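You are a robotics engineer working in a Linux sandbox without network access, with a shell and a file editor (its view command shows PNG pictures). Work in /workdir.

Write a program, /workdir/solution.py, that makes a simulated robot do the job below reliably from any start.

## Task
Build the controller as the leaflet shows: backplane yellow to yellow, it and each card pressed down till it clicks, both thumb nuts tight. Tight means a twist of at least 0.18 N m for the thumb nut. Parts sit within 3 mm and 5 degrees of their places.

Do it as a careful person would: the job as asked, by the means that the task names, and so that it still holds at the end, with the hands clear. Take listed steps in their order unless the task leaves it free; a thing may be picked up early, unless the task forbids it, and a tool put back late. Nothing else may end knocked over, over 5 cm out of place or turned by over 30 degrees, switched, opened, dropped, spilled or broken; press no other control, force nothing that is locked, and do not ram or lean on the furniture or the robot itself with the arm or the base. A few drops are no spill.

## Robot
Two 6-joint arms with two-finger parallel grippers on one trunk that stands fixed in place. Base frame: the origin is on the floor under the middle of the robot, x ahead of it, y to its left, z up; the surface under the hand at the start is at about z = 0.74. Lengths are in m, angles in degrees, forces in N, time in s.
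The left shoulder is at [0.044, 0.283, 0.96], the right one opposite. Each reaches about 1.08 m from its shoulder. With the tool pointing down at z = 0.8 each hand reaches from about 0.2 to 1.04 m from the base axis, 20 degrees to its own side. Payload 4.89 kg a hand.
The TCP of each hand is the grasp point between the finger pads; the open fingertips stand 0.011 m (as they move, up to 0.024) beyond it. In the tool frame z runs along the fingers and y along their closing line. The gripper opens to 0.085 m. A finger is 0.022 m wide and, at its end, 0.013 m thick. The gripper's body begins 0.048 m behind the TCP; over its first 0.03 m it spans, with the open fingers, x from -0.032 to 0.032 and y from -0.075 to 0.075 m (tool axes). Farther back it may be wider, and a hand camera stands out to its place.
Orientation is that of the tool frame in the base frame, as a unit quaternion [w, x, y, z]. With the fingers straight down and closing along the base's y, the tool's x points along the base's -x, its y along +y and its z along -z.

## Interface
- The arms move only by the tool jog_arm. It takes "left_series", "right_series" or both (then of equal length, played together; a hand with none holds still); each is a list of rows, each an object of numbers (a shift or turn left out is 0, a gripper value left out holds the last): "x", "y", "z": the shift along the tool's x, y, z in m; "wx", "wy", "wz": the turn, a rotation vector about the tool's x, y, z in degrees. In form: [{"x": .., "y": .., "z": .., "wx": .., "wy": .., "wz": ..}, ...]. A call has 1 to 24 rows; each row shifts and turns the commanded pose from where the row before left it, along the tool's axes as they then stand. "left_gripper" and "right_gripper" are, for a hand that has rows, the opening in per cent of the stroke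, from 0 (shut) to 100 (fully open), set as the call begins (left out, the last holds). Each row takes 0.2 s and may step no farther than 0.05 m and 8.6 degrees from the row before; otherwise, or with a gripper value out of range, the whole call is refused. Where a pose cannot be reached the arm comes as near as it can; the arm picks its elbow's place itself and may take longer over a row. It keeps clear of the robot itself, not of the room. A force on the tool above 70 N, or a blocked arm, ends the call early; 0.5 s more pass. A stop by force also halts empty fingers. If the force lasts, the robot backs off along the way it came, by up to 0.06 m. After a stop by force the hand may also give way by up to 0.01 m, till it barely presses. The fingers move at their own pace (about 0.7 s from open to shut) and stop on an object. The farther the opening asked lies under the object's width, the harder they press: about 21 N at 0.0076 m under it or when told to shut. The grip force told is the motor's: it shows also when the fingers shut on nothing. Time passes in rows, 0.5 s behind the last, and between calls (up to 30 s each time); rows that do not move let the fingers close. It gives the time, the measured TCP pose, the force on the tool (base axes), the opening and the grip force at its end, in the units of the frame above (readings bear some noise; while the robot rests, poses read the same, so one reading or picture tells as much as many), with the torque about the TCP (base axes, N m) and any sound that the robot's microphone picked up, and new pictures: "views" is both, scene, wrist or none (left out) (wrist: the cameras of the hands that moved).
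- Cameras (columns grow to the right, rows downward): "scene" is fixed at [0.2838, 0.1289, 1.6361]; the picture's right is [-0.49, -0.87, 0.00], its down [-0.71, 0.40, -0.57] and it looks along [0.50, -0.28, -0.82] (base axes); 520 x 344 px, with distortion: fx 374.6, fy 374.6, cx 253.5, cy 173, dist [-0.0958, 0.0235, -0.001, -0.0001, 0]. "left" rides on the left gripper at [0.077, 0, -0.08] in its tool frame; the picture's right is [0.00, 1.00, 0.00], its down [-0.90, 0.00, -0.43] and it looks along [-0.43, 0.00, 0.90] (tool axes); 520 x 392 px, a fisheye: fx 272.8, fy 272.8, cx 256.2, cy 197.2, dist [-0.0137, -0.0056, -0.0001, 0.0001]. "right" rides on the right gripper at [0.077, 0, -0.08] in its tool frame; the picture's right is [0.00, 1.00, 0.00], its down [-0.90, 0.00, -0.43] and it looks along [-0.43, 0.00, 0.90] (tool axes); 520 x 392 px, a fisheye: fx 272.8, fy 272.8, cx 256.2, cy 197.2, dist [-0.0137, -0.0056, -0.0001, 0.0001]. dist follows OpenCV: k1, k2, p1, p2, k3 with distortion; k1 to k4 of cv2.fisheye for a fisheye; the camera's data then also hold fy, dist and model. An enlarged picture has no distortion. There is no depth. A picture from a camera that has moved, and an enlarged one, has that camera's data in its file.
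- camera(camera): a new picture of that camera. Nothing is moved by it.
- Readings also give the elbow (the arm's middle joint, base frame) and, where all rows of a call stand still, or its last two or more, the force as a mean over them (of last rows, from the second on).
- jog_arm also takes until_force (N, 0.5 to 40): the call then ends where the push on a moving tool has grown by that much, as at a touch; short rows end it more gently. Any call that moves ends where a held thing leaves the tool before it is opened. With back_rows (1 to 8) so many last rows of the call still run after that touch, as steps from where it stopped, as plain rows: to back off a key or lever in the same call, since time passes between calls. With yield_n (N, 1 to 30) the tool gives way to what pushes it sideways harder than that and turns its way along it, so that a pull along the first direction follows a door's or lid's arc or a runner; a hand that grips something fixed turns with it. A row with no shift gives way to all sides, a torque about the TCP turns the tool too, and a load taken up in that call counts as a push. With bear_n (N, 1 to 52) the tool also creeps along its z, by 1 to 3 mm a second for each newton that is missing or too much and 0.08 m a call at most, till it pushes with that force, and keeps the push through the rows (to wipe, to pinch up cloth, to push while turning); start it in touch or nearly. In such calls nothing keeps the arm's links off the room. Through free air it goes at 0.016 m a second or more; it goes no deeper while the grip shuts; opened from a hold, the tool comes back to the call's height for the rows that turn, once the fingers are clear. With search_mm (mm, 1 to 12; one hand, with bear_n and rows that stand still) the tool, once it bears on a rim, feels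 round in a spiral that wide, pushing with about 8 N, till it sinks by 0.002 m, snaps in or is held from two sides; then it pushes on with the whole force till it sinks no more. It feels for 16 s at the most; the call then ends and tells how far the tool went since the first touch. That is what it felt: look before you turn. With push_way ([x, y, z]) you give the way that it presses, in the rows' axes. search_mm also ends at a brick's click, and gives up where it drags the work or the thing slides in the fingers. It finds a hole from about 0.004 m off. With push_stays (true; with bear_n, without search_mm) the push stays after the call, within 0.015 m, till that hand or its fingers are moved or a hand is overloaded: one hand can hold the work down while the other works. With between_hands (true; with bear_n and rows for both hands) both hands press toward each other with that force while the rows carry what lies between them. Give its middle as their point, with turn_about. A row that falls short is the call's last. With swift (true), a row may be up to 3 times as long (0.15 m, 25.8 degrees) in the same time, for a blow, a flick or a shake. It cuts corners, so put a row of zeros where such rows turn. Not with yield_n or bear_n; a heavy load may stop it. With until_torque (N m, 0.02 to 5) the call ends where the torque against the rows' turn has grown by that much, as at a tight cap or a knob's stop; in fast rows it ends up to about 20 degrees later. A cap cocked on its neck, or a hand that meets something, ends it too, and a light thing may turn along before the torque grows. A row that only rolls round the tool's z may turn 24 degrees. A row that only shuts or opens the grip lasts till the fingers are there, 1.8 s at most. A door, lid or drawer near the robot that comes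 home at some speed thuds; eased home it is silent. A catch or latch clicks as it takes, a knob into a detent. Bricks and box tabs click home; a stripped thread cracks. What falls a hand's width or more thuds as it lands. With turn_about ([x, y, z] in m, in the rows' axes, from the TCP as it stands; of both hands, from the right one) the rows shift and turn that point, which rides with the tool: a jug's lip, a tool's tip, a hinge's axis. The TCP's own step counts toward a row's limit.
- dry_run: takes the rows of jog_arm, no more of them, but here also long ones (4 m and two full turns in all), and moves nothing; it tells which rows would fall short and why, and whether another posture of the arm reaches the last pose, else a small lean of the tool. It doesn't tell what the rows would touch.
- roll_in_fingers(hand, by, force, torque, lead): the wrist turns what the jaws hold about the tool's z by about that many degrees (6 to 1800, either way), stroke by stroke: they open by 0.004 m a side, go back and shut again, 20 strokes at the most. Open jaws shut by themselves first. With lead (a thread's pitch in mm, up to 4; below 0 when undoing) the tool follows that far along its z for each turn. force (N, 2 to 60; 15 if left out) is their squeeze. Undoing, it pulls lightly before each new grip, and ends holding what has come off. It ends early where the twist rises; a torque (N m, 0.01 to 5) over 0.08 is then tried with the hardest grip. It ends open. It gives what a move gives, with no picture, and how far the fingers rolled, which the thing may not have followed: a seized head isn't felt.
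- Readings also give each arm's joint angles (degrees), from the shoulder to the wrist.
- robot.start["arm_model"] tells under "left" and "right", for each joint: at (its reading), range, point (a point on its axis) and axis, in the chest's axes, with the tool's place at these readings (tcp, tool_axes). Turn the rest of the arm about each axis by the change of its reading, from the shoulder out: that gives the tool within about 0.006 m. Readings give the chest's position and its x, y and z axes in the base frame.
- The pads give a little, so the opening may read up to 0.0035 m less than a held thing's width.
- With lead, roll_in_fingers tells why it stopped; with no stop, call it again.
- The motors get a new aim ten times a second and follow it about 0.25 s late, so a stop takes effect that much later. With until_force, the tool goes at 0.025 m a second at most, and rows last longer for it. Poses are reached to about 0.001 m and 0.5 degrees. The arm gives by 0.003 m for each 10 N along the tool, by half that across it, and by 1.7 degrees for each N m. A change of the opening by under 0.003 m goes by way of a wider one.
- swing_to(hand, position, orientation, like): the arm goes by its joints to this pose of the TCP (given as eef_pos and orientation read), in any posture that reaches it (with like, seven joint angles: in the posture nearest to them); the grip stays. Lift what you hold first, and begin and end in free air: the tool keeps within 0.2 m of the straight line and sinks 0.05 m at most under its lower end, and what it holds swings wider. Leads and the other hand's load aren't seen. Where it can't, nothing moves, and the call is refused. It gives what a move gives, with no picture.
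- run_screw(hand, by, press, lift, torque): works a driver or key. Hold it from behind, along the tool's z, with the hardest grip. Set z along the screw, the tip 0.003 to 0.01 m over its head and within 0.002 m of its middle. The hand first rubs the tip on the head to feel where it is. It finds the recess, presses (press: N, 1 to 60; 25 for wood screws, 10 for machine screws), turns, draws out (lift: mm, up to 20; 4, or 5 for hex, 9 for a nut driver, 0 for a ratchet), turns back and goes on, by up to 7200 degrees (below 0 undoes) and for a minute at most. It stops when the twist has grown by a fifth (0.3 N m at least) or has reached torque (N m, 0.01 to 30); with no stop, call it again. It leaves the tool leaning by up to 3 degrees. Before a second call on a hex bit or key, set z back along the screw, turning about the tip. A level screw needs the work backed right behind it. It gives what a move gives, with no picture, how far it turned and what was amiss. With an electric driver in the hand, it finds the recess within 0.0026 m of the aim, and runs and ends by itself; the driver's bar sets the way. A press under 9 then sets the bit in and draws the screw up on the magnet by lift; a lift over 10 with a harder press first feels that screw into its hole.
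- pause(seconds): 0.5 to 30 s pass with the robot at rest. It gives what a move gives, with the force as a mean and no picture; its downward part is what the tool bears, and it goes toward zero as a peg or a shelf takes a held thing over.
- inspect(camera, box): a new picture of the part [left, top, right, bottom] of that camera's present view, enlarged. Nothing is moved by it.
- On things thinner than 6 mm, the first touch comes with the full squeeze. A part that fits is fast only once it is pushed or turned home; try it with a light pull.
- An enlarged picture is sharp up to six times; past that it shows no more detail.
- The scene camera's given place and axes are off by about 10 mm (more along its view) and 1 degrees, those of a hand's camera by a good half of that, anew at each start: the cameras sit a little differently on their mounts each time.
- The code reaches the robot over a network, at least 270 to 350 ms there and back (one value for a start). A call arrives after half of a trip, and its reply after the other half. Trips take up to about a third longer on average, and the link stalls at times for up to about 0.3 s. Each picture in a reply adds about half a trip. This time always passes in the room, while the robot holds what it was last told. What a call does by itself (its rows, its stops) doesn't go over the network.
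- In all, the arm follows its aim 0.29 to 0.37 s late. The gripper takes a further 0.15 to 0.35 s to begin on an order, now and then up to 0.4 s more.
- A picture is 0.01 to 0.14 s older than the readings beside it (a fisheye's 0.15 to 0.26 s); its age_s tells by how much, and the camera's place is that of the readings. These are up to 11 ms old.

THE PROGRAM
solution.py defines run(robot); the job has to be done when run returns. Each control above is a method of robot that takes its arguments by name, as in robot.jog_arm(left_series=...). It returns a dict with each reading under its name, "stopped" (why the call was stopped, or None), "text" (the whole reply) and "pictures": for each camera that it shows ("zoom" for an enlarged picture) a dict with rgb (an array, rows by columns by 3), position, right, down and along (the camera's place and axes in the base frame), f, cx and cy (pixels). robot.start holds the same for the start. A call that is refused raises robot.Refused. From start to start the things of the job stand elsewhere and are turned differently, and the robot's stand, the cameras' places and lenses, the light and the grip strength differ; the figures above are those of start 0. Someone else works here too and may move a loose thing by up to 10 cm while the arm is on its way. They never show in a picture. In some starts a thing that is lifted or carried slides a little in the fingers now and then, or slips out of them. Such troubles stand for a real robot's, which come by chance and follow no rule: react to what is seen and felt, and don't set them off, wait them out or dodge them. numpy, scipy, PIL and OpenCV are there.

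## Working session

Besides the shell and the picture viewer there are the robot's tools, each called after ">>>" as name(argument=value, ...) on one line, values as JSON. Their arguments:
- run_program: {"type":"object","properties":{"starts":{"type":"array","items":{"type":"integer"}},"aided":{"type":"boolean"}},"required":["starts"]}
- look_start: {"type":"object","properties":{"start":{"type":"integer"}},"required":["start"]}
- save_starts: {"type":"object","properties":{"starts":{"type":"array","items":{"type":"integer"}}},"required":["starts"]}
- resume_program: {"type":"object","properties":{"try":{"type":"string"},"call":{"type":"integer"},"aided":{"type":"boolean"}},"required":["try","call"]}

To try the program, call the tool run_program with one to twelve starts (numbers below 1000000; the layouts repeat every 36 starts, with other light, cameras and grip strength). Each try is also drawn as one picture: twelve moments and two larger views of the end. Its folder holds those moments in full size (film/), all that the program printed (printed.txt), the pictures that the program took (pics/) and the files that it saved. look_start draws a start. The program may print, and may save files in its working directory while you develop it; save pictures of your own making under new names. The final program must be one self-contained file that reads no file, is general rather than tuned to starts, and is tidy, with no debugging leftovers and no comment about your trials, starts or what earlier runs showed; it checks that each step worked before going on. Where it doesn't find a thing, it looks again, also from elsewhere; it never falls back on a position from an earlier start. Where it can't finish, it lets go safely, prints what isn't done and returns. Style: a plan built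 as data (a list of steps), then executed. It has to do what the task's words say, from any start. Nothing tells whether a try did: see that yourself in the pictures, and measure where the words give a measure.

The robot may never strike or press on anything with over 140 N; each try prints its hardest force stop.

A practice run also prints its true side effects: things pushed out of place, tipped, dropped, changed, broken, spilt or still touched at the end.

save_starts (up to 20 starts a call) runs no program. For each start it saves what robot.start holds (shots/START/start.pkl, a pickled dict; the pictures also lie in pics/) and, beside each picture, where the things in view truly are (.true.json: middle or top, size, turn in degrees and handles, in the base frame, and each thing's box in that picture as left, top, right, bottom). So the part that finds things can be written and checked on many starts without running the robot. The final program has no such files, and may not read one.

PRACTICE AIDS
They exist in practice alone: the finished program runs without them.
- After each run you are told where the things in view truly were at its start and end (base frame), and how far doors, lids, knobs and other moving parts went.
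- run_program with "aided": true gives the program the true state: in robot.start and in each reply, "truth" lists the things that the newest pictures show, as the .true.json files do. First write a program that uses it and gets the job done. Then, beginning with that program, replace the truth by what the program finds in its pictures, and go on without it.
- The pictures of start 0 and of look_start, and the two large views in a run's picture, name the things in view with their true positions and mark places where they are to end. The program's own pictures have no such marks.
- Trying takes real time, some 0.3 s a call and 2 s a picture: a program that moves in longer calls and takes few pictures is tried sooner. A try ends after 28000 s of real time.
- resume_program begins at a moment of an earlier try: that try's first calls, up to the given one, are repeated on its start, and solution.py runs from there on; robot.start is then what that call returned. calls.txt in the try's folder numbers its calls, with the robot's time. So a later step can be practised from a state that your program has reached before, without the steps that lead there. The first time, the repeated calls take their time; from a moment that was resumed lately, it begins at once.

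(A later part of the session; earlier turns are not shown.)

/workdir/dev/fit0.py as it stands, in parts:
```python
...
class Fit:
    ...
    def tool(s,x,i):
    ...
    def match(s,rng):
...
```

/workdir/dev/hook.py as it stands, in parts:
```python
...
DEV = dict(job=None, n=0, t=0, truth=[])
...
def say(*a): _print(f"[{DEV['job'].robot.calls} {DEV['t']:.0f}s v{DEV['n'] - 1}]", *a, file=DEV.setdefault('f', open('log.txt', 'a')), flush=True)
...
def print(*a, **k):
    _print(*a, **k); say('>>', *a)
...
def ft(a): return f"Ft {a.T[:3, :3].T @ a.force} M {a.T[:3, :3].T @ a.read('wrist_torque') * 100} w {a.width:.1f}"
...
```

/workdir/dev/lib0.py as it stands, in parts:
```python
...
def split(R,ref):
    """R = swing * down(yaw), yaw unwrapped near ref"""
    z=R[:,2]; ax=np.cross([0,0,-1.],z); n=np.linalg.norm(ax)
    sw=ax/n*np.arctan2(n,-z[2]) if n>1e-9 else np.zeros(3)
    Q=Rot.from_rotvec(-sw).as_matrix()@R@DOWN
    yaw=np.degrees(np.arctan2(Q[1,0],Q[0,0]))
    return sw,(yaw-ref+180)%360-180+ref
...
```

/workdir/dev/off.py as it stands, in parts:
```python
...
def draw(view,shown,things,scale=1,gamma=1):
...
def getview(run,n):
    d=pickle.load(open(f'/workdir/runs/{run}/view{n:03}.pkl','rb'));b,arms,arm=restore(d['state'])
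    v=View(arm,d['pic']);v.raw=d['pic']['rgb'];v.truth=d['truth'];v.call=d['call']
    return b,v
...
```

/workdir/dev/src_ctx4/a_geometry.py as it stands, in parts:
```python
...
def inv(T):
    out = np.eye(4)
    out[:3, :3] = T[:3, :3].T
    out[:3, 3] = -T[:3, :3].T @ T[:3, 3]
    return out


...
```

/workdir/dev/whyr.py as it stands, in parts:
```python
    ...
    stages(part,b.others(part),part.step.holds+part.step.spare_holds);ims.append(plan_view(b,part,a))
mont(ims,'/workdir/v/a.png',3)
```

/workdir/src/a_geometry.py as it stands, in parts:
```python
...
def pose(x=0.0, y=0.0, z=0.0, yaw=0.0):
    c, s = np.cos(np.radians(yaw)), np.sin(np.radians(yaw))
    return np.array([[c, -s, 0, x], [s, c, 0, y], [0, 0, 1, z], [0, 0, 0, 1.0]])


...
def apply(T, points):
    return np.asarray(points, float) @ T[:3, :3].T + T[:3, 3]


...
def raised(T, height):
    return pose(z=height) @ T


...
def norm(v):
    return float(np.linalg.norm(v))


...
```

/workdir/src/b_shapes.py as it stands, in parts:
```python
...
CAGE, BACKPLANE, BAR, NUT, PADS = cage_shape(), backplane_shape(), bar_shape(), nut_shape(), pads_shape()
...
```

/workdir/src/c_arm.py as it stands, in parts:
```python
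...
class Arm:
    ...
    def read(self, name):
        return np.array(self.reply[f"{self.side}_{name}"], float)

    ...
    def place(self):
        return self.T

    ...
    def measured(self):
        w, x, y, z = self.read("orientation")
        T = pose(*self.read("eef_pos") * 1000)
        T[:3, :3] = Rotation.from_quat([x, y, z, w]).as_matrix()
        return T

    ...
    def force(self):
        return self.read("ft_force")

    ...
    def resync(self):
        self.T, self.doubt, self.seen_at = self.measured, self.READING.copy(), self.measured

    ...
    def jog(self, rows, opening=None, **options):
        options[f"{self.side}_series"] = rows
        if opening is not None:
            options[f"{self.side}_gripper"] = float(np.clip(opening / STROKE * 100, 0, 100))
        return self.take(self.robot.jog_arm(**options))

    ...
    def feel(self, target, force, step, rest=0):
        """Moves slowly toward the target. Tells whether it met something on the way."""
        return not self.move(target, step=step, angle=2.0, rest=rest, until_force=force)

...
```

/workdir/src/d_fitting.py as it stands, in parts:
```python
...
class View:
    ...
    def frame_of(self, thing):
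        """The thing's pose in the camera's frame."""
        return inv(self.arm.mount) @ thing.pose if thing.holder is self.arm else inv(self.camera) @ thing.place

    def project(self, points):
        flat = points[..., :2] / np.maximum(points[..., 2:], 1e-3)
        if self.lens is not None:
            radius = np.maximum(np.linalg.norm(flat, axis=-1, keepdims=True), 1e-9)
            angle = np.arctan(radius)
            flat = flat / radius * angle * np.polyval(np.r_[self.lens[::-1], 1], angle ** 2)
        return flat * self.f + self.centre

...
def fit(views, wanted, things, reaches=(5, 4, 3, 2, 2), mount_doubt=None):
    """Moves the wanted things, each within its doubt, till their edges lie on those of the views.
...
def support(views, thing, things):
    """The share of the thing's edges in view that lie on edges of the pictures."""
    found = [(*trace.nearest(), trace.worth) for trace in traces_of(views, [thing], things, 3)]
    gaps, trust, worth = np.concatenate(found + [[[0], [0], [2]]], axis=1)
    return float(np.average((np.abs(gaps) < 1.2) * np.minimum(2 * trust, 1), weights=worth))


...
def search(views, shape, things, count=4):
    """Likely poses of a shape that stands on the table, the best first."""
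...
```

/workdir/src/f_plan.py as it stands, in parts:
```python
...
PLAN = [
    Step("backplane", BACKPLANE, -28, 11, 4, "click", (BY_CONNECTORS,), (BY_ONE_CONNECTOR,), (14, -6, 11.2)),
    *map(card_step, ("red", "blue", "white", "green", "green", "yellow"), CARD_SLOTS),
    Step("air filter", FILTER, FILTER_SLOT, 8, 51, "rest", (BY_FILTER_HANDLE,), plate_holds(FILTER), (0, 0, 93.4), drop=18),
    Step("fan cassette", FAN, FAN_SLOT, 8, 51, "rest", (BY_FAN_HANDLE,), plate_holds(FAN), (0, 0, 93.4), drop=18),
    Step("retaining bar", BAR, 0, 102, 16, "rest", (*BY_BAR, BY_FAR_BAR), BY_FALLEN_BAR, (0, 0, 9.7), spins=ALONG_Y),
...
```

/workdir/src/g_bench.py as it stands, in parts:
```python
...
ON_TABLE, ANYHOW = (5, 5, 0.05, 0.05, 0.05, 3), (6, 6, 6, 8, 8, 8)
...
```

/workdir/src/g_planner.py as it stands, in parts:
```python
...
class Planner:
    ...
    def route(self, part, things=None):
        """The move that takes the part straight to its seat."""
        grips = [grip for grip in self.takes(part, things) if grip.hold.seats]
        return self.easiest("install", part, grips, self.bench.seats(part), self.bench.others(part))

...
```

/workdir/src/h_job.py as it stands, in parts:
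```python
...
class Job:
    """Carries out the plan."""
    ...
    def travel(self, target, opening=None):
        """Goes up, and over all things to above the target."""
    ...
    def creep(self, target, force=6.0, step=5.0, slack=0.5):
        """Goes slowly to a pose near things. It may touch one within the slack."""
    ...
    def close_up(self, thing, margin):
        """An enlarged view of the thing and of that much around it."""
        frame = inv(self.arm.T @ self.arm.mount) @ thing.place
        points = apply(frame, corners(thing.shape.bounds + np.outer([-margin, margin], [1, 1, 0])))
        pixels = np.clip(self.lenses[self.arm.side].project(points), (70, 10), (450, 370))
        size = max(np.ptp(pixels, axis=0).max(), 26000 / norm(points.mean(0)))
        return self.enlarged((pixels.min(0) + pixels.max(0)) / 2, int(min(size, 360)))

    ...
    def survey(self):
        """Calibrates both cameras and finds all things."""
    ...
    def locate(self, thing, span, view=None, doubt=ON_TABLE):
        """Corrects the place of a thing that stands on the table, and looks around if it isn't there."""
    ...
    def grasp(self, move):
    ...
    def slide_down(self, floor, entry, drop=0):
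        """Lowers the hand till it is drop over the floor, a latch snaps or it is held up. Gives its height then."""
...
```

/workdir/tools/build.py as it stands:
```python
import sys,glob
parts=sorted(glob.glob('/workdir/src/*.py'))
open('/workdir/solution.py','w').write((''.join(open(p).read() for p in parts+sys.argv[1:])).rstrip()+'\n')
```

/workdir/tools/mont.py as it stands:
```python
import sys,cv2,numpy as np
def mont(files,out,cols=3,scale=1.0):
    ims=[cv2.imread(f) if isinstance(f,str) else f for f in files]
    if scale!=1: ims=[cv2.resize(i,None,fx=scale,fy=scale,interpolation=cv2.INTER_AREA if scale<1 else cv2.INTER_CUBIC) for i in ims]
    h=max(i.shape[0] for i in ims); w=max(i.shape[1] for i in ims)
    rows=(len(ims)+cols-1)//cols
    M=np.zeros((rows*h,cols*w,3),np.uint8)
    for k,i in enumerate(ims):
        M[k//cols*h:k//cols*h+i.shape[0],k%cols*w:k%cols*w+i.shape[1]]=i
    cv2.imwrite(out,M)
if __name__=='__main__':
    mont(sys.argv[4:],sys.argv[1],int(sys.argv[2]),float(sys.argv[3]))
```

```bash
cd /workdir && python3 dev/sum.py 030; cat > dev/nuts.py <<'E'
import sys,glob,re
import numpy as np
for f in sorted(glob.glob('/workdir/runs/0[23][0-9]_*/log.txt')):
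    if f.split('/')[-2][:3]<sys.argv[1]: continue
    cage=nut=None;rolled=[];down=None
    for l in open(f):
        m=re.search(r'v(\d+)\]\s+fit cage .*sup (\S+) col (\S+) err \[(.*?)\]',l)
        if m: cage=np.array(m.group(4).split(),float);cs=m.group(2);v=m.group(1)
        m=re.search(r'fit thumb nut HELD \[(.*?)\] sup (\S+) col \S+ err \[(.*?)\] yaw \S+ tilt (\d+)',l)
        if m: jump=np.array(m.group(1).split(),float);nut=np.array(m.group(3).split(),float);tilt=m.group(4);ns=m.group(2);down=None
        m=re.search(r'down at (\S+)',l)
        if m: down=m.group(1)
        m=re.search(r'fingers rolled: (\S+)(.*)',l)
        if m:
            rolled.append(float(m.group(1)))
            if 'stopped' in l and nut is not None:
                print(f.split('/')[-2],'v'+v,'miss',(cage-nut)[:2].round(1),f'{np.linalg.norm((cage-nut)[:2]):.1f}','cage',cage[:2],cs,'nut',nut,ns,'tilt',tilt,'jump',jump[:3],'down',down,'rolled',sum(rolled),'OK' if 'asked' in l else 'FAIL');rolled=[]
E
python3 dev/nuts.py 028
```

```text
030_start146 lay-bar drag-cage [cage lay elsewhere] drag-cage [cage lay elsewhere] lay-nut lay-nut bac red blu whi ^ ^ gre gre yel ^ ^ fil ^ ^ fan bar nut nut [nut did not come tight] <v76 no e186 t67/0> <v81 no e175 t103/0> strays <v95 no e241 t119/0> <v105 no e271 t83/0> <v110 no e256 t132/0> <v120 no e245 t119/0> <v125 no e276 t140/0> strays <v140 no e244 t124/0> <v150 no e266 t120/0> <v155 no e277 t138/0> <v160 no e241 t37/0> >> Stopped: can't find the thumb nut. 1944s >> Not done: thumb nut
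030_start154 drag-cage drag-cage rake-bar lay-bar lay-nut [nut lay elsewhere] lay-nut [nut lay elsewhere] lay-nut [nut lay elsewhere] lay-nut bac red blu whi POP gre gre POP [green is not in its seat] <v57 ok e2 t0/0 cage> yel ^ ^ fil ^ fan bar nut [nut lay elsewhere] nut [nut lay elsewhere] nut nut >> The controller is built. 1678s
030_start157 lay-bar bac red blu whi gre gre [slip] <v35 ok e1 t38/39> gre* yel fil fan bar nut [nut lay elsewhere] lay-nut nut nut >> The controller is built. 1383s
030_start158 lay-bar bac red blu whi gre gre yel fil fan bar nut nut >> The controller is built. 1139s
030_start162 lay-nut lay-nut bac red [red needs another grip] red blu whi gre gre yel fil ^ ^ fan ^ bar nut nut >> The controller is built. 1459s
030_start164 lay-nut lay-nut drag-cage rake-bar [bar lay elsewhere] drag-cage lay-bar bac red blu whi gre gre yel fil ^ fan bar nut nut >> The controller is built. 1442s
030_start169 lay-bar lay-nut [nut lay elsewhere] lay-nut [nut lay elsewhere] lay-nut bac red blu whi ^ gre gre yel fil fan bar [slip] [right arm was held up (stopped in row 1 (righ] <v59 ok e2 t7/0> bar* nut [nut did not come tight] <v75 ok e26 t92/84> NONE NONE >> Stopped: the next part is out of reach. 1156s >> Not done: thumb nut, thumb nut
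030_start174 lay-nut [nut lay elsewhere] lay-nut [nut lay elsewhere] lay-nut drag-cage rake-bar lay-nut [nut needs another grip] bac red blu POP whi gre gre yel fil ^ ^ ^ fan bar lay-nut [nut needs another grip] lay-nut nut [nut lay elsewhere] nut [nut lay elsewhere] nut [nut lay elsewhere] nut [nut lay elsewhere] nut nut [nut lay elsewhere] nut [nut lay elsewhere] nut [nut lay elsewhere] nut >> The controller is built. 1576s
030_start175 lay-backplane lay-bar lay-nut bac red blu [slip] <v30 ok e1 t0/2 rack> blu whi gre gre yel fil ^ ^ fan bar nut nut [slip] [right arm was held up (stopped in row 1 (righ] <v73 ok e1 t0/0> nut >> The controller is built. 1478s
030_start176 lay-backplane lay-bar [slip] <v19 ok e1 t17/17> lay-bar lay-nut lay-nut bac red blu whi gre gre yel fil fan bar nut nut >> The controller is built. 1551s
030_start178 drag-cage lay-bar [slip] <v20 ok e1 t0/0> bac red blu ^ whi gre gre yel fil fan bar nut lay-nut nut >> The controller is built. 1294s
030_start179 drag-cage lay-bar lay-nut bac red blu whi gre gre yel fil [slip] <v46 ok e3 t92/90> park-filter fil fan bar nut nut >> The controller is built. 1453s
028_start0 v45 miss [2.6 0.5] 2.6 cage [1.  0.9] 0.84 nut [-1.6  0.4  3.5] 0.94 tilt 1 jump [0.9 1.5 2.7] down 1.1 rolled 1989.0 OK
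028_start7 v49 miss [ 2.4 -0.3] 2.4 cage [ 0.1 -0.7] 0.80 nut [-2.3 -0.4 -0.9] 0.82 tilt 0 jump [-1.  -0.3  0.3] down 0.3 rolled 1988.0 OK
029_start17 v102 miss [-0.2 -0.4] 0.4 cage [ 1.1 -0.5] 0.71 nut [ 1.3 -0.1 -0.1] 0.89 tilt 1 jump [-0.   0.   0.1] down 0.8 rolled 1979.0 OK
029_start22 v75 miss [-0.5 -0.6] 0.8 cage [0.4 1. ] 0.76 nut [ 0.9  1.6 -0.4] 0.82 tilt 1 jump [0.3 0.  0.8] down 0.8 rolled 1989.0 OK
029_start22 v78 miss [-1.5  0.7] 1.7 cage [-0.2  0.7] 0.73 nut [ 1.3 -0.  -0. ] 0.84 tilt 1 jump [ 0.7  0.6 -0.8] down -0.6 rolled 2012.0 OK
029_start26 v90 miss [-1.  -1.1] 1.5 cage [ 0.7 -0.4] 0.75 nut [1.7 0.7 2.1] 0.94 tilt 1 jump [-0.4 -0.2  1.3] down 0.8 rolled 1988.0 OK
030_start146 v63 miss [-0.3  0.6] 0.7 cage [0.3 0.7] 0.84 nut [0.6 0.1 1.6] 0.88 tilt 0 jump [0.8 0.3 0.8] down 0.0 rolled 1989.0 OK
030_start146 v66 miss [3.9 0.4] 3.9 cage [1.8 1.3] 0.81 nut [-2.1  0.9  2.9] 0.87 tilt 1 jump [-2.9 -0.9  3.1] down 2.6 rolled 340.0 FAIL
030_start154 v83 miss [1.5 0.3] 1.5 cage [-0.2  1.1] 0.66 nut [-1.7  0.8  1.7] 0.82 tilt 1 jump [0.1 0.1 0.9] down 0.2 rolled 2169.0 OK
030_start154 v86 miss [-0.6 -0.8] 1.0 cage [0.4 0. ] 0.71 nut [1.  0.8 0.9] 0.83 tilt 1 jump [-0.2  0.1  0.1] down -1.0 rolled 2396.0 OK
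030_start157 v60 miss [-0.4  0.5] 0.6 cage [-1.7  0.1] 0.68 nut [-1.3 -0.4  1. ] 0.93 tilt 0 jump [-0.3 -0.5  1.2] down 1.2 rolled 1998.0 OK
030_start157 v63 miss [1.3 1. ] 1.6 cage [1.4 0.5] 0.80 nut [ 0.1 -0.5  0.2] 0.91 tilt 0 jump [-1.  -0.3  0.4] down 0.5 rolled 1988.0 OK
030_start158 v44 miss [1.8 1.5] 2.3 cage [-0.7  0. ] 0.83 nut [-2.5 -1.5  0.5] 0.91 tilt 0 jump [-0.7 -0.6  0.7] down -0.0 rolled 2121.0 OK
030_start158 v47 miss [-0.1  1.1] 1.1 cage [-1.3  0.8] 0.67 nut [-1.2 -0.3  1.2] 0.88 tilt 0 jump [-0.4  0.1  0.4] down -0.2 rolled 1988.0 OK
030_start162 v52 miss [-1.9 -1.7] 2.5 cage [-1.  -0.5] 0.76 nut [0.9 1.2 0.4] 0.85 tilt 0 jump [0.6 0.2 0.6] down -0.6 rolled 2293.0 OK
030_start162 v55 miss [ 0.7 -1.2] 1.4 cage [ 0.6 -0.6] 0.83 nut [-0.1  0.6  1.3] 0.94 tilt 1 jump [-0.4  0.1  1.5] down 1.0 rolled 2820.0 OK
030_start164 v59 miss [2.1 0.2] 2.1 cage [ 0.7 -0.1] 0.76 nut [-1.4 -0.3  0.8] 0.94 tilt 1 jump [-0.7  0.3  1. ] down 0.3 rolled 2148.0 OK
030_start164 v63 miss [1.3 0.2] 1.3 cage [0.8 0.7] 0.83 nut [-0.5  0.5  1. ] 0.91 tilt 0 jump [-0.6 -0.2  0.2] down 0.2 rolled 1999.0 OK
030_start169 v65 miss [1.2 1.1] 1.6 cage [0.2 1.2] 0.74 nut [-1.   0.1  3.5] 0.93 tilt 3 jump [ 0.1  0.3 -0.3] down 2.7 rolled 140.0 FAIL
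030_start174 v75 miss [-0.1 -0.1] 0.1 cage [ 0.6 -1.7] 0.69 nut [ 0.7 -1.6 -0.9] 0.91 tilt 0 jump [-0.1 -0.   0.3] down -2.1 rolled 1999.0 OK
030_start174 v87 miss [0.5 1.1] 1.2 cage [-0.   0.8] 0.67 nut [-0.5 -0.3 -0.1] 0.89 tilt 0 jump [-0.5  0.2  0.1] down 0.4 rolled 2003.0 OK
030_start175 v61 miss [ 2.4 -0.5] 2.5 cage [ 0.3 -0.1] 0.77 nut [-2.1  0.4  1.2] 0.81 tilt 0 jump [-2.9 -1.   2.4] down 1.3 rolled 1989.0 OK
030_start175 v76 miss [ 1.2 -0.6] 1.3 cage [1.2 0.3] 0.74 nut [0.  0.9 1.2] 0.91 tilt 1 jump [-0.8 -0.7  0.4] down -0.8 rolled 1989.0 OK
030_start176 v61 miss [-0.9  0.3] 0.9 cage [0.6 1.1] 0.64 nut [1.5 0.8 2. ] 0.94 tilt 1 jump [-0.1  1.7  2.2] down 0.6 rolled 2170.0 OK
030_start176 v65 miss [ 0.1 -0.5] 0.5 cage [-0.3 -0.1] 0.77 nut [-0.4  0.4  0.6] 0.94 tilt 0 jump [-0.  -0.   0.8] down 1.2 rolled 1988.0 OK
030_start178 v57 miss [-1.  -1.2] 1.6 cage [-0.6  0.8] 0.81 nut [0.4 2.  0.5] 0.84 tilt 1 jump [-0.6  0.1  0.7] down -1.5 rolled 1989.0 OK
030_start178 v62 miss [-0.9 -0.1] 0.9 cage [-0.2  0.2] 0.72 nut [ 0.7  0.3 -0.7] 0.84 tilt 1 jump [-0.  -0.1  0.5] down -1.1 rolled 2010.0 OK
030_start179 v62 miss [-1.4 -1.7] 2.2 cage [ 0.1 -0.3] 0.87 nut [1.5 1.4 1.9] 0.94 tilt 0 jump [-1.  -0.3  1.1] down -0.7 rolled 2360.0 OK
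030_start179 v65 miss [1.  0.2] 1.0 cage [0.7 0.8] 0.74 nut [-0.3  0.6  2.3] 0.91 tilt 1 jump [-1.1 -0.4  1.5] down 1.0 rolled 1998.0 OK
```

```bash
cd /workdir && grep -h -B3 "nut lay elsewhere" runs/030_*/log.txt | grep "fit thumb\|find thumb" | cut -c1-170; cat dev/see.py
```

```text
[74 214s v17]   fit thumb nut  [ 4.3  1.2 -0.  -0.   0.   0. ] sup 0.48 col 0.97 err [ 1.2  0.7 -0.2] yaw 54.0 tilt 0
[79 225s v19]   find thumb nut True [964. 163. 740.] yaw -0 tilt 0 0s
[82 234s v20]   fit thumb nut  [ 2.3  2.3 -0.   0.   0.   0. ] sup 0.46 col 0.97 err [ 0.4  0.4 -0.2] yaw 54.0 tilt 0
[87 245s v22]   find thumb nut True [964. 164. 740.] yaw -0 tilt 0 0s
[90 255s v23]   fit thumb nut  [ 2.3  1.6 -0.   0.   0.   0. ] sup 0.46 col 0.97 err [ 0.1  0.1 -0.2] yaw 54.0 tilt 0
[95 265s v25]   find thumb nut True [964. 163. 740.] yaw -0 tilt 0 0s
[510 1183s v75]   fit thumb nut  [ 1.1  2.   0.  -0.   0.  -0. ] sup 0.49 col 1.00 err [ 0.3 -0.1 -0.2] yaw 70.0 tilt 0
[515 1191s v77]   find thumb nut True [731. 170. 740.] yaw -0 tilt 0 1s
[517 1196s v78]   fit thumb nut  [ 1.7  1.2 -0.  -0.   0.  -0. ] sup 0.49 col 0.86 err [-0.1 -0.1 -0.2] yaw 70.0 tilt 0
[522 1203s v80]   find thumb nut True [731. 170. 740.] yaw -0 tilt 0 0s
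[377 852s v52]   fit thumb nut  [-1.7  1.3 -0.   0.   0.  -0. ] sup 0.67 col 0.92 err [-1.1  0.4 -0.2] yaw -67.0 tilt 0
[381 862s v53]   fit thumb nut  [ 0. -0.  0.  0.  0. -0.] sup 0.00 col 0.00 err [-54.1  46.4  -0.2] yaw -70.0 tilt 0
[386 871s v55]   find thumb nut True [720.  15. 740.] yaw -0 tilt 0 0s
[34 110s v8]   fit thumb nut  [ 0.2  0.  -0.   0.   0.   0. ] sup 0.45 col 0.97 err [-0.3 -0.7 -0.2] yaw 89.0 tilt 0
[39 118s v10]   find thumb nut True [847. 213. 740.] yaw -0 tilt 0 0s
[41 124s v11]   fit thumb nut  [ 0.8  1.4 -0.   0.   0.   0. ] sup 0.48 col 0.97 err [-0.6  0.1 -0.2] yaw 89.0 tilt 0
[46 132s v13]   find thumb nut True [847. 214. 740.] yaw -0 tilt 0 0s
[17 64s v6]   fit thumb nut  [ 1.2 -1.6 -0.  -0.   0.  -0. ] sup 0.65 col 1.00 err [-0.4  0.2 -0.2] yaw 68.0 tilt 0
[21 73s v7]   fit thumb nut  [-0.  0.  0.  0.  0.  0.] sup 0.00 col 0.00 err [17.6 89.2 -0.2] yaw 80.0 tilt 0
[26 82s v9]   find thumb nut True [ 739. -260.  740.] yaw -0 tilt 0 0s
[28 108s v10]   fit thumb nut  [ 1.5  1.2  0.  -0.   0.  -0. ] sup 0.63 col 0.08 err [-0.1  0.8 -0.2] yaw 80.0 tilt 0
[33 115s v12]   find thumb nut True [ 737. -261.  740.] yaw -0 tilt 0 0s
[479 1086s v61]   fit thumb nut  [ 1.6 -2.8 -0.  -0.   0.  -0. ] sup 0.46 col 0.23 err [-1.4  0.2 -0.2] yaw -27.0 tilt 0
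[484 1093s v63]   find thumb nut True [732.  92. 740.] yaw -0 tilt 0 0s
[486 1097s v64]   fit thumb nut  [ 1.4  1.1 -0.   0.   0.   0. ] sup 0.48 col 0.39 err [-1.1  0.5 -0.2] yaw -27.0 tilt 0
[491 1104s v66]   find thumb nut True [732.  93. 740.] yaw -0 tilt 0 0s
[493 1108s v67]   fit thumb nut  [ 0.5 -0.9 -0.  -0.   0.   0. ] sup 0.61 col 0.11 err [-2.4 -1.3 -0.2] yaw -27.0 tilt 0
[498 1116s v69]   find thumb nut True [731.  92. 740.] yaw -0 tilt 0 0s
[500 1120s v70]   fit thumb nut  [ 3.4  1.5 -0.   0.   0.  -0. ] sup 0.47 col 0.54 err [-0.3  0.2 -0.2] yaw -27.0 tilt 0
[505 1127s v72]   find thumb nut True [732.  91. 740.] yaw -0 tilt 0 1s
[535 1332s v76]   fit thumb nut  [-1.2  0.4 -0.   0.   0.  -0. ] sup 0.46 col 0.87 err [-0.3  0.1 -0.2] yaw 80.0 tilt 0
[540 1340s v78]   find thumb nut True [ 764. -660.  740.] yaw -0 tilt 0 0s
[542 1344s v79]   fit thumb nut  [ 2.4  1.2 -0.   0.   0.  -0. ] sup 0.49 col 0.80 err [-0.4  1.  -0.2] yaw 80.0 tilt 0
[547 1351s v81]   find thumb nut True [ 763. -661.  740.] yaw -0 tilt 0 0s
[549 1355s v82]   fit thumb nut  [ 3.   1.1 -0.   0.   0.  -0. ] sup 0.49 col 0.75 err [-0.9  0.5 -0.2] yaw 80.0 tilt 0
[554 1362s v84]   find thumb nut True [ 764. -660.  740.] yaw -0 tilt 0 0s
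exec(open('/workdir/dev/off.py').read())
# see.py out cols scale overlay run:n,n,n ...   (overlay 2: state of the NEXT view, i.e. after the fit)
ims=[]
for a in sys.argv[5:]:
    run,ns=a.split(':')
    for n in ns.split(','):
        b,v=getview(run,int(n));im=draw(v,b.things if sys.argv[4]=='1' else [],b.things,float(sys.argv[3]))
        cv2.putText(im,f'{run} v{n}',(4,14),0,.45,(0,255,255));ims.append(im)
mont(ims,f'/workdir/v/{sys.argv[1]}.png',int(sys.argv[2]))
```

```bash
cd /workdir && grep -h "fit thumb nut  " runs/030_*/log.txt | awk '{for(i=1;i<=NF;i++) if($i=="sup") print $(i+1)}' | sort -n | awk '{a[NR]=$1} END{print NR; for(p=0;p<=10;p++) printf "%s ", a[int(p*(NR-1)/10)+1]}'; echo; grep -n "nut" runs/030_start174/log.txt | cut -c1-190 | sed -n '1,24p'
```

```text
101
0.00 0.48 0.56 0.63 0.67 0.69 0.76 0.81 0.86 0.90 0.94 
6:[14 25s v5]   find thumb nut True [1050.   53.  740.] yaw 0 tilt 0 1s
7:[14 25s v5]   find thumb nut True [ 757. -169.  740.] yaw -0 tilt 0 1s
8:[14 25s v5] == lay thumb nut right lean 0 w 27 from [ 757. -169.  740.] yaw -0 tilt 0 to [ 768. -660.  740.] yaw 0 tilt 0 (22s)
9:[17 64s v6]   fit thumb nut  [ 1.2 -1.6 -0.  -0.   0.  -0. ] sup 0.65 col 1.00 err [-0.4  0.2 -0.2] yaw 68.0 tilt 0
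10:[21 73s v7]   fit thumb nut  [-0.  0.  0.  0.  0.  0.] sup 0.00 col 0.00 err [17.6 89.2 -0.2] yaw 80.0 tilt 0
11:[26 82s v9]   find thumb nut True [ 739. -260.  740.] yaw -0 tilt 0 0s
12:[26 82s v9] >> Trouble: the thumb nut lay elsewhere.
13:[26 82s v9] == lay thumb nut right lean 0 w 27 from [ 739. -260.  740.] yaw -0 tilt 0 to [ 768. -660.  740.] yaw 0 tilt 0 (23s)
14:[28 108s v10]   fit thumb nut  [ 1.5  1.2  0.  -0.   0.  -0. ] sup 0.63 col 0.08 err [-0.1  0.8 -0.2] yaw 80.0 tilt 0
15:[33 115s v12]   find thumb nut True [ 737. -261.  740.] yaw -0 tilt 0 0s
16:[33 115s v12] >> Trouble: the thumb nut lay elsewhere.
17:[33 115s v12] == lay thumb nut right lean 0 w 27 from [ 737. -261.  740.] yaw -0 tilt 0 to [ 768. -660.  740.] yaw 0 tilt 0 (22s)
18:[35 141s v13]   fit thumb nut  [ 4.9  1.4 -0.  -0.   0.  -0. ] sup 0.63 col 0.25 err [ 1.3  0.4 -0.2] yaw 80.0 tilt 0
19:[39 150s v14]   fit thumb nut  [-1.  -0.2 -0.  -0.   0.   0. ] sup 0.90 col 0.99 err [ 0.4  0.2 -0.2] yaw 80.0 tilt 0
34:[75 260s v20] == lay thumb nut left lean 50 w 27 from [1050.   53.  740.] yaw 0 tilt 0 to [732. 132. 740.] yaw 0 tilt 0 (2s)
35:[79 275s v21]   fit thumb nut  [ 2.5 -0.4 -0.  -0.  -0.  -0. ] sup 0.54 col 0.96 err [-0.5 -0.1 -0.2] yaw -26.0 tilt 0
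36:[79 275s v21] >> Trouble: the thumb nut needs another grip.
212:[455 1026s v57] == lay thumb nut left lean 40 w 27 from [1053.   53.  740.] yaw 0 tilt 0 to [732.   6. 740.] yaw 0 tilt 0 (1s)
213:[459 1037s v58]   fit thumb nut  [ 1.7  0.3 -0.   0.   0.  -0. ] sup 0.91 col 0.96 err [ 1.2  0.2 -0.2] yaw -26.0 tilt 0
214:[459 1037s v58] >> Trouble: the thumb nut needs another grip.
215:[459 1037s v58] == lay thumb nut left lean 41 w 27 from [1054.   53.  740.] yaw -0 tilt 0 to [732.  96. 740.] yaw 0 tilt 0 (1s)
216:[461 1041s v59]   fit thumb nut  [-1.8  0.1 -0.   0.   0.  -0. ] sup 0.90 col 0.97 err [-0.6  0.3 -0.2] yaw -26.0 tilt 0
217:[465 1050s v60]   fit thumb nut  [-1.6  2.1 -0.   0.   0.  -0. ] sup 0.67 col 0.71 err [-2.2  2.4 -0.2] yaw -26.0 tilt 0
221:[475 1073s v60] == install thumb nut right lean 0 w 27 from [732.  96. 740.] yaw 0 tilt 0 to [806. -84. 858.] yaw 1 tilt 0 (0s)
```

```bash
cd /workdir && export OMP_NUM_THREADS=1 && cat > dev/seenut.py <<'E'
exec(open('/workdir/dev/off.py').read())
ims=[]
for a in sys.argv[1:]:
    run,ns=a.split(':')
    for n in ns.split(','):
        b,v=getview('030_start'+run,int(n))
        cam=v.camera
        nuts=[t for t in b.things if t.shape is NUT]
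        t=min(nuts,key=lambda t:norm(t.place[:3,3]-v.tool[:3,3]))
        if t.holder is None: match(v,t,b.things,(12,12,0,0,0,0),ON_TABLE)
        c=v.project(apply(v.frame_of(t),t.shape.middle));r=int(24*v.f/norm(apply(v.frame_of(t),t.shape.middle)))
        s=300/(2*r);im=draw(v,[t],b.things,s);raw=draw(v,[],b.things,s)
        x,y=((c-r)*s).astype(int);crop=lambda im:cv2.copyMakeBorder(im,300,300,300,300,0)[y+300:y+600,x+300:x+600].copy()
        im=crop(im);cv2.putText(im,f'{run} v{n} sup {support([v],t,b.things):.2f} r{r}',(4,14),0,.45,(0,0,255));ims.append(im)
mont(ims,'/workdir/v/a.png',4)
E
python3 dev/seenut.py 154:17,75 169:8,64 174:10,61,67,76,14 146:65,66,63
```

```text
(no output)
```

View /workdir/v/a.png

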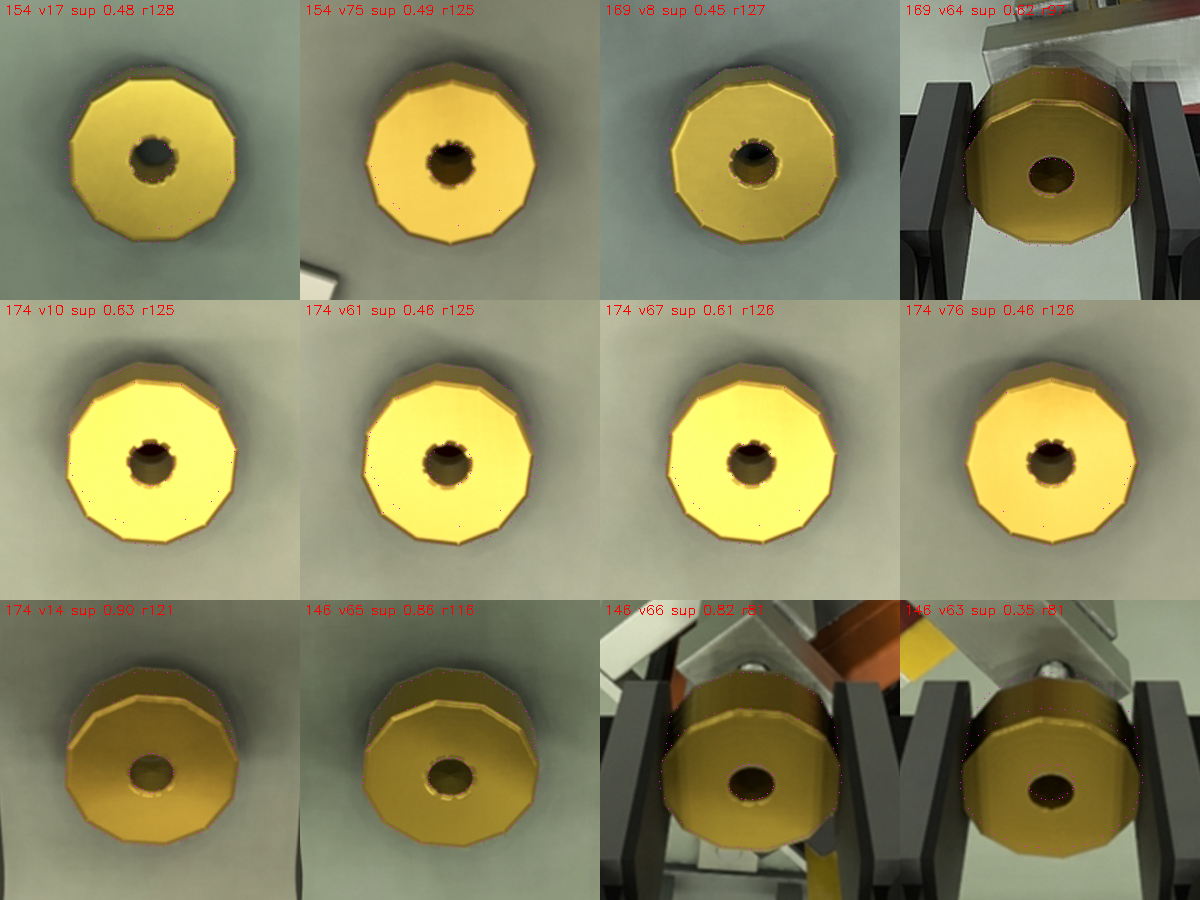

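```bash
cd /workdir && cat > dev/exp_nut.py <<'E'

# ================================================================ experiment: does the thread catch?
def _true(name, near):
    c = [np.array(t['centre']) * 1000 for t in DEV['truth'] if name in t['name']]
    return min(c, key=lambda p: norm(p - near))
def _exp(job):
    job.survey(); b, p = job.bench, job.planner
    rng = np.random.default_rng(int(abs(job.robot.start['left_eef_pos'][0] * 1e6)))
    move = None
    for nut in b.parts[-2:]:
        for step in PLAN[-2:]:
            nut.step = step; move = move or p.route(nut)
            if move: break
        if move: break
    if not move: return say('no route')
    for _ in range(3):
        try: job.grasp(move); break
        except Trouble: move = p.route(nut)
    arm, cage = job.arm, b.cage; seat = inv(cage.pose) @ move.goal
    target = lambda: cage.pose @ seat @ inv(nut.pose)
    job.travel(target()); job.creep(raised(target(), 8), slack=6)
    view = job.close_up(nut, 35); job.locate(cage, 5, view, (2, 2, .05, .05, .05, .4))
    fit([view], {nut: (2, .3, .2, .1, .1, .1)}, b.things)
    def where(tag):
        job.close_up(nut, 35); c = _true('nut', nut.place[:3, 3]); t = [t for t in DEV['truth'] if 'cage' in t['name']]
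        say('   ', tag, 'nut true', np.round(c, 1).tolist(), 'hand', arm.measured[:3, 3].round(1).tolist(), 'cage', t and t[0]['centre'], ft(arm))
    for k, d in enumerate((0, 0, 1.5, 2.5, 2.5, 3.5, 3.5, 1.5)):
        a = rng.uniform(0, 6.28); T = pose(d * np.cos(a), d * np.sin(a)) @ target(); search = k in (1, 4, 6)
        say('TRIAL', d, 'search' if search else '', 'aim', (T @ nut.pose)[:2, 3])
        arm.move(raised(T, 8), step=5); job.slide_down(T[2, 3], 0); where('touch')
        if search:
            r = arm.jog([{'x': 0.0}] * 2, bear_n=6, search_mm=4); arm.resync(); say('    search:', r['stopped'], [l for l in r['text'].split('\n') if 'touch' in l or 'sink' in l or 'sank' in l]); where('searched')
        r = arm.jog([{'wz': 20.0}] * 6 + [{'x': 0.0}] * 2, bear_n=5); arm.resync(); say('    turn:', r['stopped']); where('turned')
        held = arm.feel(raised(arm.T, 5), 9, 1.0); arm.jog([{'x': 0.0}] * 3); say('    PULL', held, ft(arm)); where('pulled')
        if arm.force[2] < -1.5: arm.move(raised(arm.T, arm.force[2] / 4), step=1)
        arm.jog([{'wz': -20.0, 'z': -0.00006}] * 6); arm.resync()
        for _ in range(2):
            if not arm.feel(raised(arm.T, 5), 4, 1.0): break
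            say('    still held', ft(arm)); arm.jog([{'wz': -15.0, 'z': -0.00004}] * 2); arm.resync()
        else: return say('cannot get off')
        arm.move(raised(arm.T, 5), step=2)
def run(robot):
    try: _exp(Job(robot))
    except Exception: say(traceback.format_exc())
E
python3 tools/build.py dev/hook.py dev/exp_nut.py
```

```text
(no output)
```

>>> run_program(starts=[0,1,3,5,7,13], aided=true)

```text
start 0: the program ran to its end; ended at 87 s after 28 calls; force stops 0; side effects: none; picture: runs/031_start0/film.png
truly, at the start (base frame, m): card cage middle [0.712, -0.15, 0.799], turned 119.0 degrees; fan cassette middle [0.86, -0.405, 0.792], turned -90.0 degrees; air filter middle [0.86, -0.355, 0.792], turned -90.0 degrees; retaining bar middle [0.885, -0.136, 0.745], turned 103.0 degrees; backplane middle [0.705, -0.486, 0.746], turned -53.0 degrees; red plug-in card middle [0.74, 0.129, 0.788], turned -90.0 degrees; blue plug-in card middle [0.74, 0.234, 0.788], turned -90.0 degrees; white plug-in card middle [0.74, 0.064, 0.788], turned -90.0 degrees; green plug-in card middle [0.74, 0.2, 0.788], turned -90.0 degrees; green plug-in card middle [0.74, 0.098, 0.788], turned -90.0 degrees; yellow plug-in card middle [0.74, 0.164, 0.788], turned -90.0 degrees; thumb nut middle [0.907, 0.066, 0.747], turned 131.0 degrees; thumb nut middle [0.994, 0.095, 0.747], turned -70.0 degrees
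truly, at the end (base frame, m): card cage middle [0.712, -0.15, 0.799], turned 119.0 degrees; fan cassette middle [0.86, -0.405, 0.792], turned -90.0 degrees; air filter middle [0.86, -0.355, 0.792], turned -90.0 degrees; retaining bar middle [0.885, -0.136, 0.745], turned 103.0 degrees; backplane middle [0.705, -0.486, 0.746], turned -53.0 degrees; red plug-in card middle [0.74, 0.129, 0.788], turned -90.0 degrees; blue plug-in card middle [0.74, 0.234, 0.788], turned -90.0 degrees; white plug-in card middle [0.74, 0.064, 0.788], turned -90.0 degrees; green plug-in card middle [0.74, 0.2, 0.788], turned -90.0 degrees; green plug-in card middle [0.74, 0.098, 0.788], turned -90.0 degrees; yellow plug-in card middle [0.74, 0.164, 0.788], turned -90.0 degrees; thumb nut middle [0.907, 0.066, 0.747], turned 131.0 degrees; thumb nut middle [0.994, 0.095, 0.747], turned -70.0 degrees; notebook middle [1.14, 0.32, 0.746], turned -82.0 degrees; leaflet middle [1.1, -0.251, 0.873], turned -74.0 degrees

start 1: the program ran to its end; ended at 54 s after 16 calls; force stops 0; side effects: none; picture: runs/031_start1/film.png
truly, at the start (base frame, m): card cage middle [0.762, -0.164, 0.799], turned -80.0 degrees; fan cassette middle [0.91, -0.405, 0.792], turned -90.0 degrees; air filter middle [0.91, -0.355, 0.792], turned -90.0 degrees; retaining bar middle [0.935, -0.029, 0.745], turned -87.0 degrees; backplane middle [0.797, -0.515, 0.746], turned 153.0 degrees; red plug-in card middle [0.79, 0.129, 0.788], turned -90.0 degrees; blue plug-in card middle [0.79, 0.234, 0.788], turned -90.0 degrees; white plug-in card middle [0.79, 0.064, 0.788], turned -90.0 degrees; green plug-in card middle [0.79, 0.2, 0.788], turned -90.0 degrees; green plug-in card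 middle [0.79, 0.098, 0.788], turned -90.0 degrees; yellow plug-in card middle [0.79, 0.164, 0.788], turned -90.0 degrees; thumb nut middle [1.009, 0.116, 0.747], turned 30.0 degrees; thumb nut middle [0.947, 0.183, 0.747], turned -48.0 degrees
truly, at the end (base frame, m): card cage middle [0.762, -0.164, 0.799], turned -80.0 degrees; fan cassette middle [0.91, -0.405, 0.792], turned -90.0 degrees; air filter middle [0.91, -0.355, 0.792], turned -90.0 degrees; retaining bar middle [0.935, -0.029, 0.745], turned -87.0 degrees; backplane middle [0.797, -0.515, 0.746], turned 153.0 degrees; red plug-in card middle [0.79, 0.129, 0.788], turned -90.0 degrees; blue plug-in card middle [0.79, 0.234, 0.788], turned -90.0 degrees; white plug-in card middle [0.79, 0.064, 0.788], turned -90.0 degrees; green plug-in card middle [0.79, 0.2, 0.788], turned -90.0 degrees; green plug-in card middle [0.79, 0.098, 0.788], turned -90.0 degrees; yellow plug-in card middle [0.79, 0.164, 0.788], turned -90.0 degrees; thumb nut middle [1.009, 0.116, 0.747], turned 30.0 degrees; thumb nut middle [0.947, 0.183, 0.747], turned -48.0 degrees; notebook middle [1.19, 0.32, 0.746], turned -82.0 degrees

start 3: the program ran to its end; ended at 25 s after 14 calls; force stops 0; side effects: none; picture: runs/031_start3/film.png
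truly, at the start (base frame, m): card cage middle [0.894, -0.214, 0.799], turned -93.0 degrees; fan cassette middle [0.91, -0.505, 0.792], turned -90.0 degrees; air filter middle [0.91, -0.455, 0.792], turned -90.0 degrees; retaining bar middle [0.741, -0.222, 0.745], turned 107.0 degrees; backplane middle [0.758, -0.489, 0.746], turned -81.0 degrees; red plug-in card middle [0.79, 0.029, 0.788], turned -90.0 degrees; blue plug-in card middle [0.79, 0.134, 0.788], turned -90.0 degrees; white plug-in card middle [0.79, -0.036, 0.788], turned -90.0 degrees; green plug-in card middle [0.79, 0.1, 0.788], turned -90.0 degrees; green plug-in card middle [0.79, -0.002, 0.788], turned -90.0 degrees; yellow plug-in card middle [0.79, 0.064, 0.788], turned -90.0 degrees; thumb nut middle [0.905, 0.122, 0.747], turned -175.0 degrees; thumb nut middle [0.933, 0.196, 0.747], turned -121.0 degrees
truly, at the end (base frame, m): card cage middle [0.894, -0.214, 0.799], turned -93.0 degrees; fan cassette middle [0.91, -0.505, 0.792], turned -90.0 degrees; air filter middle [0.91, -0.455, 0.792], turned -90.0 degrees; retaining bar middle [0.741, -0.222, 0.745], turned 107.0 degrees; backplane middle [0.758, -0.489, 0.746], turned -81.0 degrees; red plug-in card middle [0.79, 0.029, 0.788], turned -90.0 degrees; blue plug-in card middle [0.79, 0.134, 0.788], turned -90.0 degrees; white plug-in card middle [0.79, -0.036, 0.788], turned -90.0 degrees; green plug-in card middle [0.79, 0.1, 0.788], turned -90.0 degrees; green plug-in card middle [0.79, -0.002, 0.788], turned -90.0 degrees; yellow plug-in card middle [0.79, 0.064, 0.788], turned -90.0 degrees; thumb nut middle [0.905, 0.122, 0.747], turned -175.0 degrees; thumb nut middle [0.933, 0.196, 0.747], turned -121.0 degrees

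start 5: the program ran to its end; ended at 494 s after 237 calls; force stops 0; side effects: cc nut0 is still touched; picture: runs/031_start5/film.png
truly, at the start (base frame, m): card cage middle [0.726, -0.148, 0.799], turned -102.0 degrees; fan cassette middle [0.86, -0.405, 0.792], turned -90.0 degrees; air filter middle [0.86, -0.355, 0.792], turned -90.0 degrees; retaining bar middle [0.893, -0.1, 0.745], turned 96.0 degrees; backplane middle [0.697, -0.446, 0.746], turned -64.0 degrees; red plug-in card middle [0.74, 0.129, 0.788], turned -90.0 degrees; blue plug-in card middle [0.74, 0.234, 0.788], turned -90.0 degrees; white plug-in card middle [0.74, 0.064, 0.788], turned -90.0 degrees; green plug-in card middle [0.74, 0.2, 0.788], turned -90.0 degrees; green plug-in card middle [0.74, 0.098, 0.788], turned -90.0 degrees; yellow plug-in card middle [0.74, 0.164, 0.788], turned -90.0 degrees; thumb nut middle [0.939, 0.246, 0.747], turned -172.0 degrees; thumb nut middle [0.901, -0.279, 0.747], turned 177.0 degrees
truly, at the end (base frame, m): card cage middle [0.733, -0.145, 0.799], turned -100.0 degrees; fan cassette middle [0.86, -0.405, 0.792], turned -90.0 degrees; air filter middle [0.86, -0.355, 0.792], turned -90.0 degrees; retaining bar middle [0.893, -0.1, 0.745], turned 96.0 degrees; backplane middle [0.697, -0.446, 0.746], turned -64.0 degrees; red plug-in card middle [0.74, 0.129, 0.788], turned -90.0 degrees; blue plug-in card middle [0.74, 0.234, 0.788], turned -90.0 degrees; white plug-in card middle [0.74, 0.064, 0.788], turned -90.0 degrees; green plug-in card middle [0.74, 0.2, 0.788], turned -90.0 degrees; green plug-in card middle [0.74, 0.098, 0.788], turned -90.0 degrees; yellow plug-in card middle [0.74, 0.164, 0.788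], turned -90.0 degrees; thumb nut middle [0.751, -0.027, 0.879], turned 173.0 degrees; thumb nut middle [0.901, -0.279, 0.747], turned 177.0 degrees; leaflet middle [1.104, -0.199, 0.873], turned -93.0 degrees

start 7: the program ran to its end; ended at 377 s after 188 calls; force stops 0; side effects: cc nut0 is still touched; picture: runs/031_start7/film.png
truly, at the start (base frame, m): card cage middle [0.843, -0.166, 0.799], turned 11.0 degrees; fan cassette middle [0.86, -0.355, 0.792], turned -90.0 degrees; air filter middle [0.86, -0.305, 0.792], turned -90.0 degrees; retaining bar middle [0.936, 0.166, 0.745], turned 100.0 degrees; backplane middle [0.747, -0.492, 0.746], turned -89.0 degrees; red plug-in card middle [0.74, 0.179, 0.788], turned -90.0 degrees; blue plug-in card middle [0.74, 0.284, 0.788], turned -90.0 degrees; white plug-in card middle [0.74, 0.114, 0.788], turned -90.0 degrees; green plug-in card middle [0.74, 0.25, 0.788], turned -90.0 degrees; green plug-in card middle [0.74, 0.148, 0.788], turned -90.0 degrees; yellow plug-in card middle [0.74, 0.214, 0.788], turned -90.0 degrees; thumb nut middle [0.758, 0.042, 0.747], turned -109.0 degrees; thumb nut middle [0.652, 0.037, 0.747], turned -133.0 degrees
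truly, at the end (base frame, m): card cage middle [0.835, -0.171, 0.804], turned 9.0 degrees; fan cassette middle [0.86, -0.355, 0.792], turned -90.0 degrees; air filter middle [0.86, -0.305, 0.792], turned -90.0 degrees; retaining bar middle [0.936, 0.166, 0.745], turned 100.0 degrees; backplane middle [0.747, -0.492, 0.746], turned -89.0 degrees; red plug-in card middle [0.74, 0.179, 0.788], turned -90.0 degrees; blue plug-in card middle [0.74, 0.284, 0.788], turned -90.0 degrees; white plug-in card middle [0.74, 0.114, 0.788], turned -90.0 degrees; green plug-in card middle [0.74, 0.25, 0.788], turned -90.0 degrees; green plug-in card middle [0.74, 0.148, 0.788], turned -90.0 degrees; yellow plug-in card middle [0.74, 0.214, 0.788], turned -90.0 degrees; thumb nut middle [0.715, -0.19, 0.875], turned 176.0 degrees; thumb nut middle [0.652, 0.037, 0.747], turned -133.0 degrees; leaflet middle [1.148, -0.155, 0.873], turned -83.0 degrees

start 13: the program ran to its end; ended at 441 s after 242 calls; force stops 0; side effects: cc nut0 is still touched; picture: runs/031_start13/film.png
truly, at the start (base frame, m): card cage middle [0.789, -0.138, 0.799], turned -76.0 degrees; fan cassette middle [0.91, -0.405, 0.792], turned -90.0 degrees; air filter middle [0.91, -0.355, 0.792], turned -90.0 degrees; retaining bar middle [0.96, -0.074, 0.745], turned -90.0 degrees; backplane middle [0.821, -0.518, 0.746], turned -162.0 degrees; red plug-in card middle [0.79, 0.129, 0.788], turned -90.0 degrees; blue plug-in card middle [0.79, 0.234, 0.788], turned -90.0 degrees; white plug-in card middle [0.79, 0.064, 0.788], turned -90.0 degrees; green plug-in card middle [0.79, 0.2, 0.788], turned -90.0 degrees; green plug-in card middle [0.79, 0.098, 0.788], turned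 -90.0 degrees; yellow plug-in card middle [0.79, 0.164, 0.788], turned -90.0 degrees; thumb nut middle [0.668, 0.062, 0.747], turned -113.0 degrees; thumb nut middle [0.642, -0.006, 0.747], turned 134.0 degrees
truly, at the end (base frame, m): card cage middle [0.793, -0.136, 0.799], turned -73.0 degrees; fan cassette middle [0.91, -0.405, 0.792], turned -90.0 degrees; air filter middle [0.91, -0.355, 0.792], turned -90.0 degrees; retaining bar middle [0.96, -0.074, 0.745], turned -90.0 degrees; backplane middle [0.821, -0.518, 0.746], turned -162.0 degrees; red plug-in card middle [0.79, 0.129, 0.788], turned -90.0 degrees; blue plug-in card middle [0.79, 0.234, 0.788], turned -90.0 degrees; white plug-in card middle [0.79, 0.064, 0.788], turned -90.0 degrees; green plug-in card middle [0.79, 0.2, 0.788], turned -90.0 degrees; green plug-in card middle [0.79, 0.098, 0.788], turned -90.0 degrees; yellow plug-in card middle [0.79, 0.164, 0.788], turned -90.0 degrees; thumb nut middle [0.761, -0.017, 0.879], turned -121.0 degrees; thumb nut middle [0.642, -0.006, 0.747], turned 134.0 degrees; leaflet middle [1.097, -0.11, 0.873], turned -87.0 degrees
```

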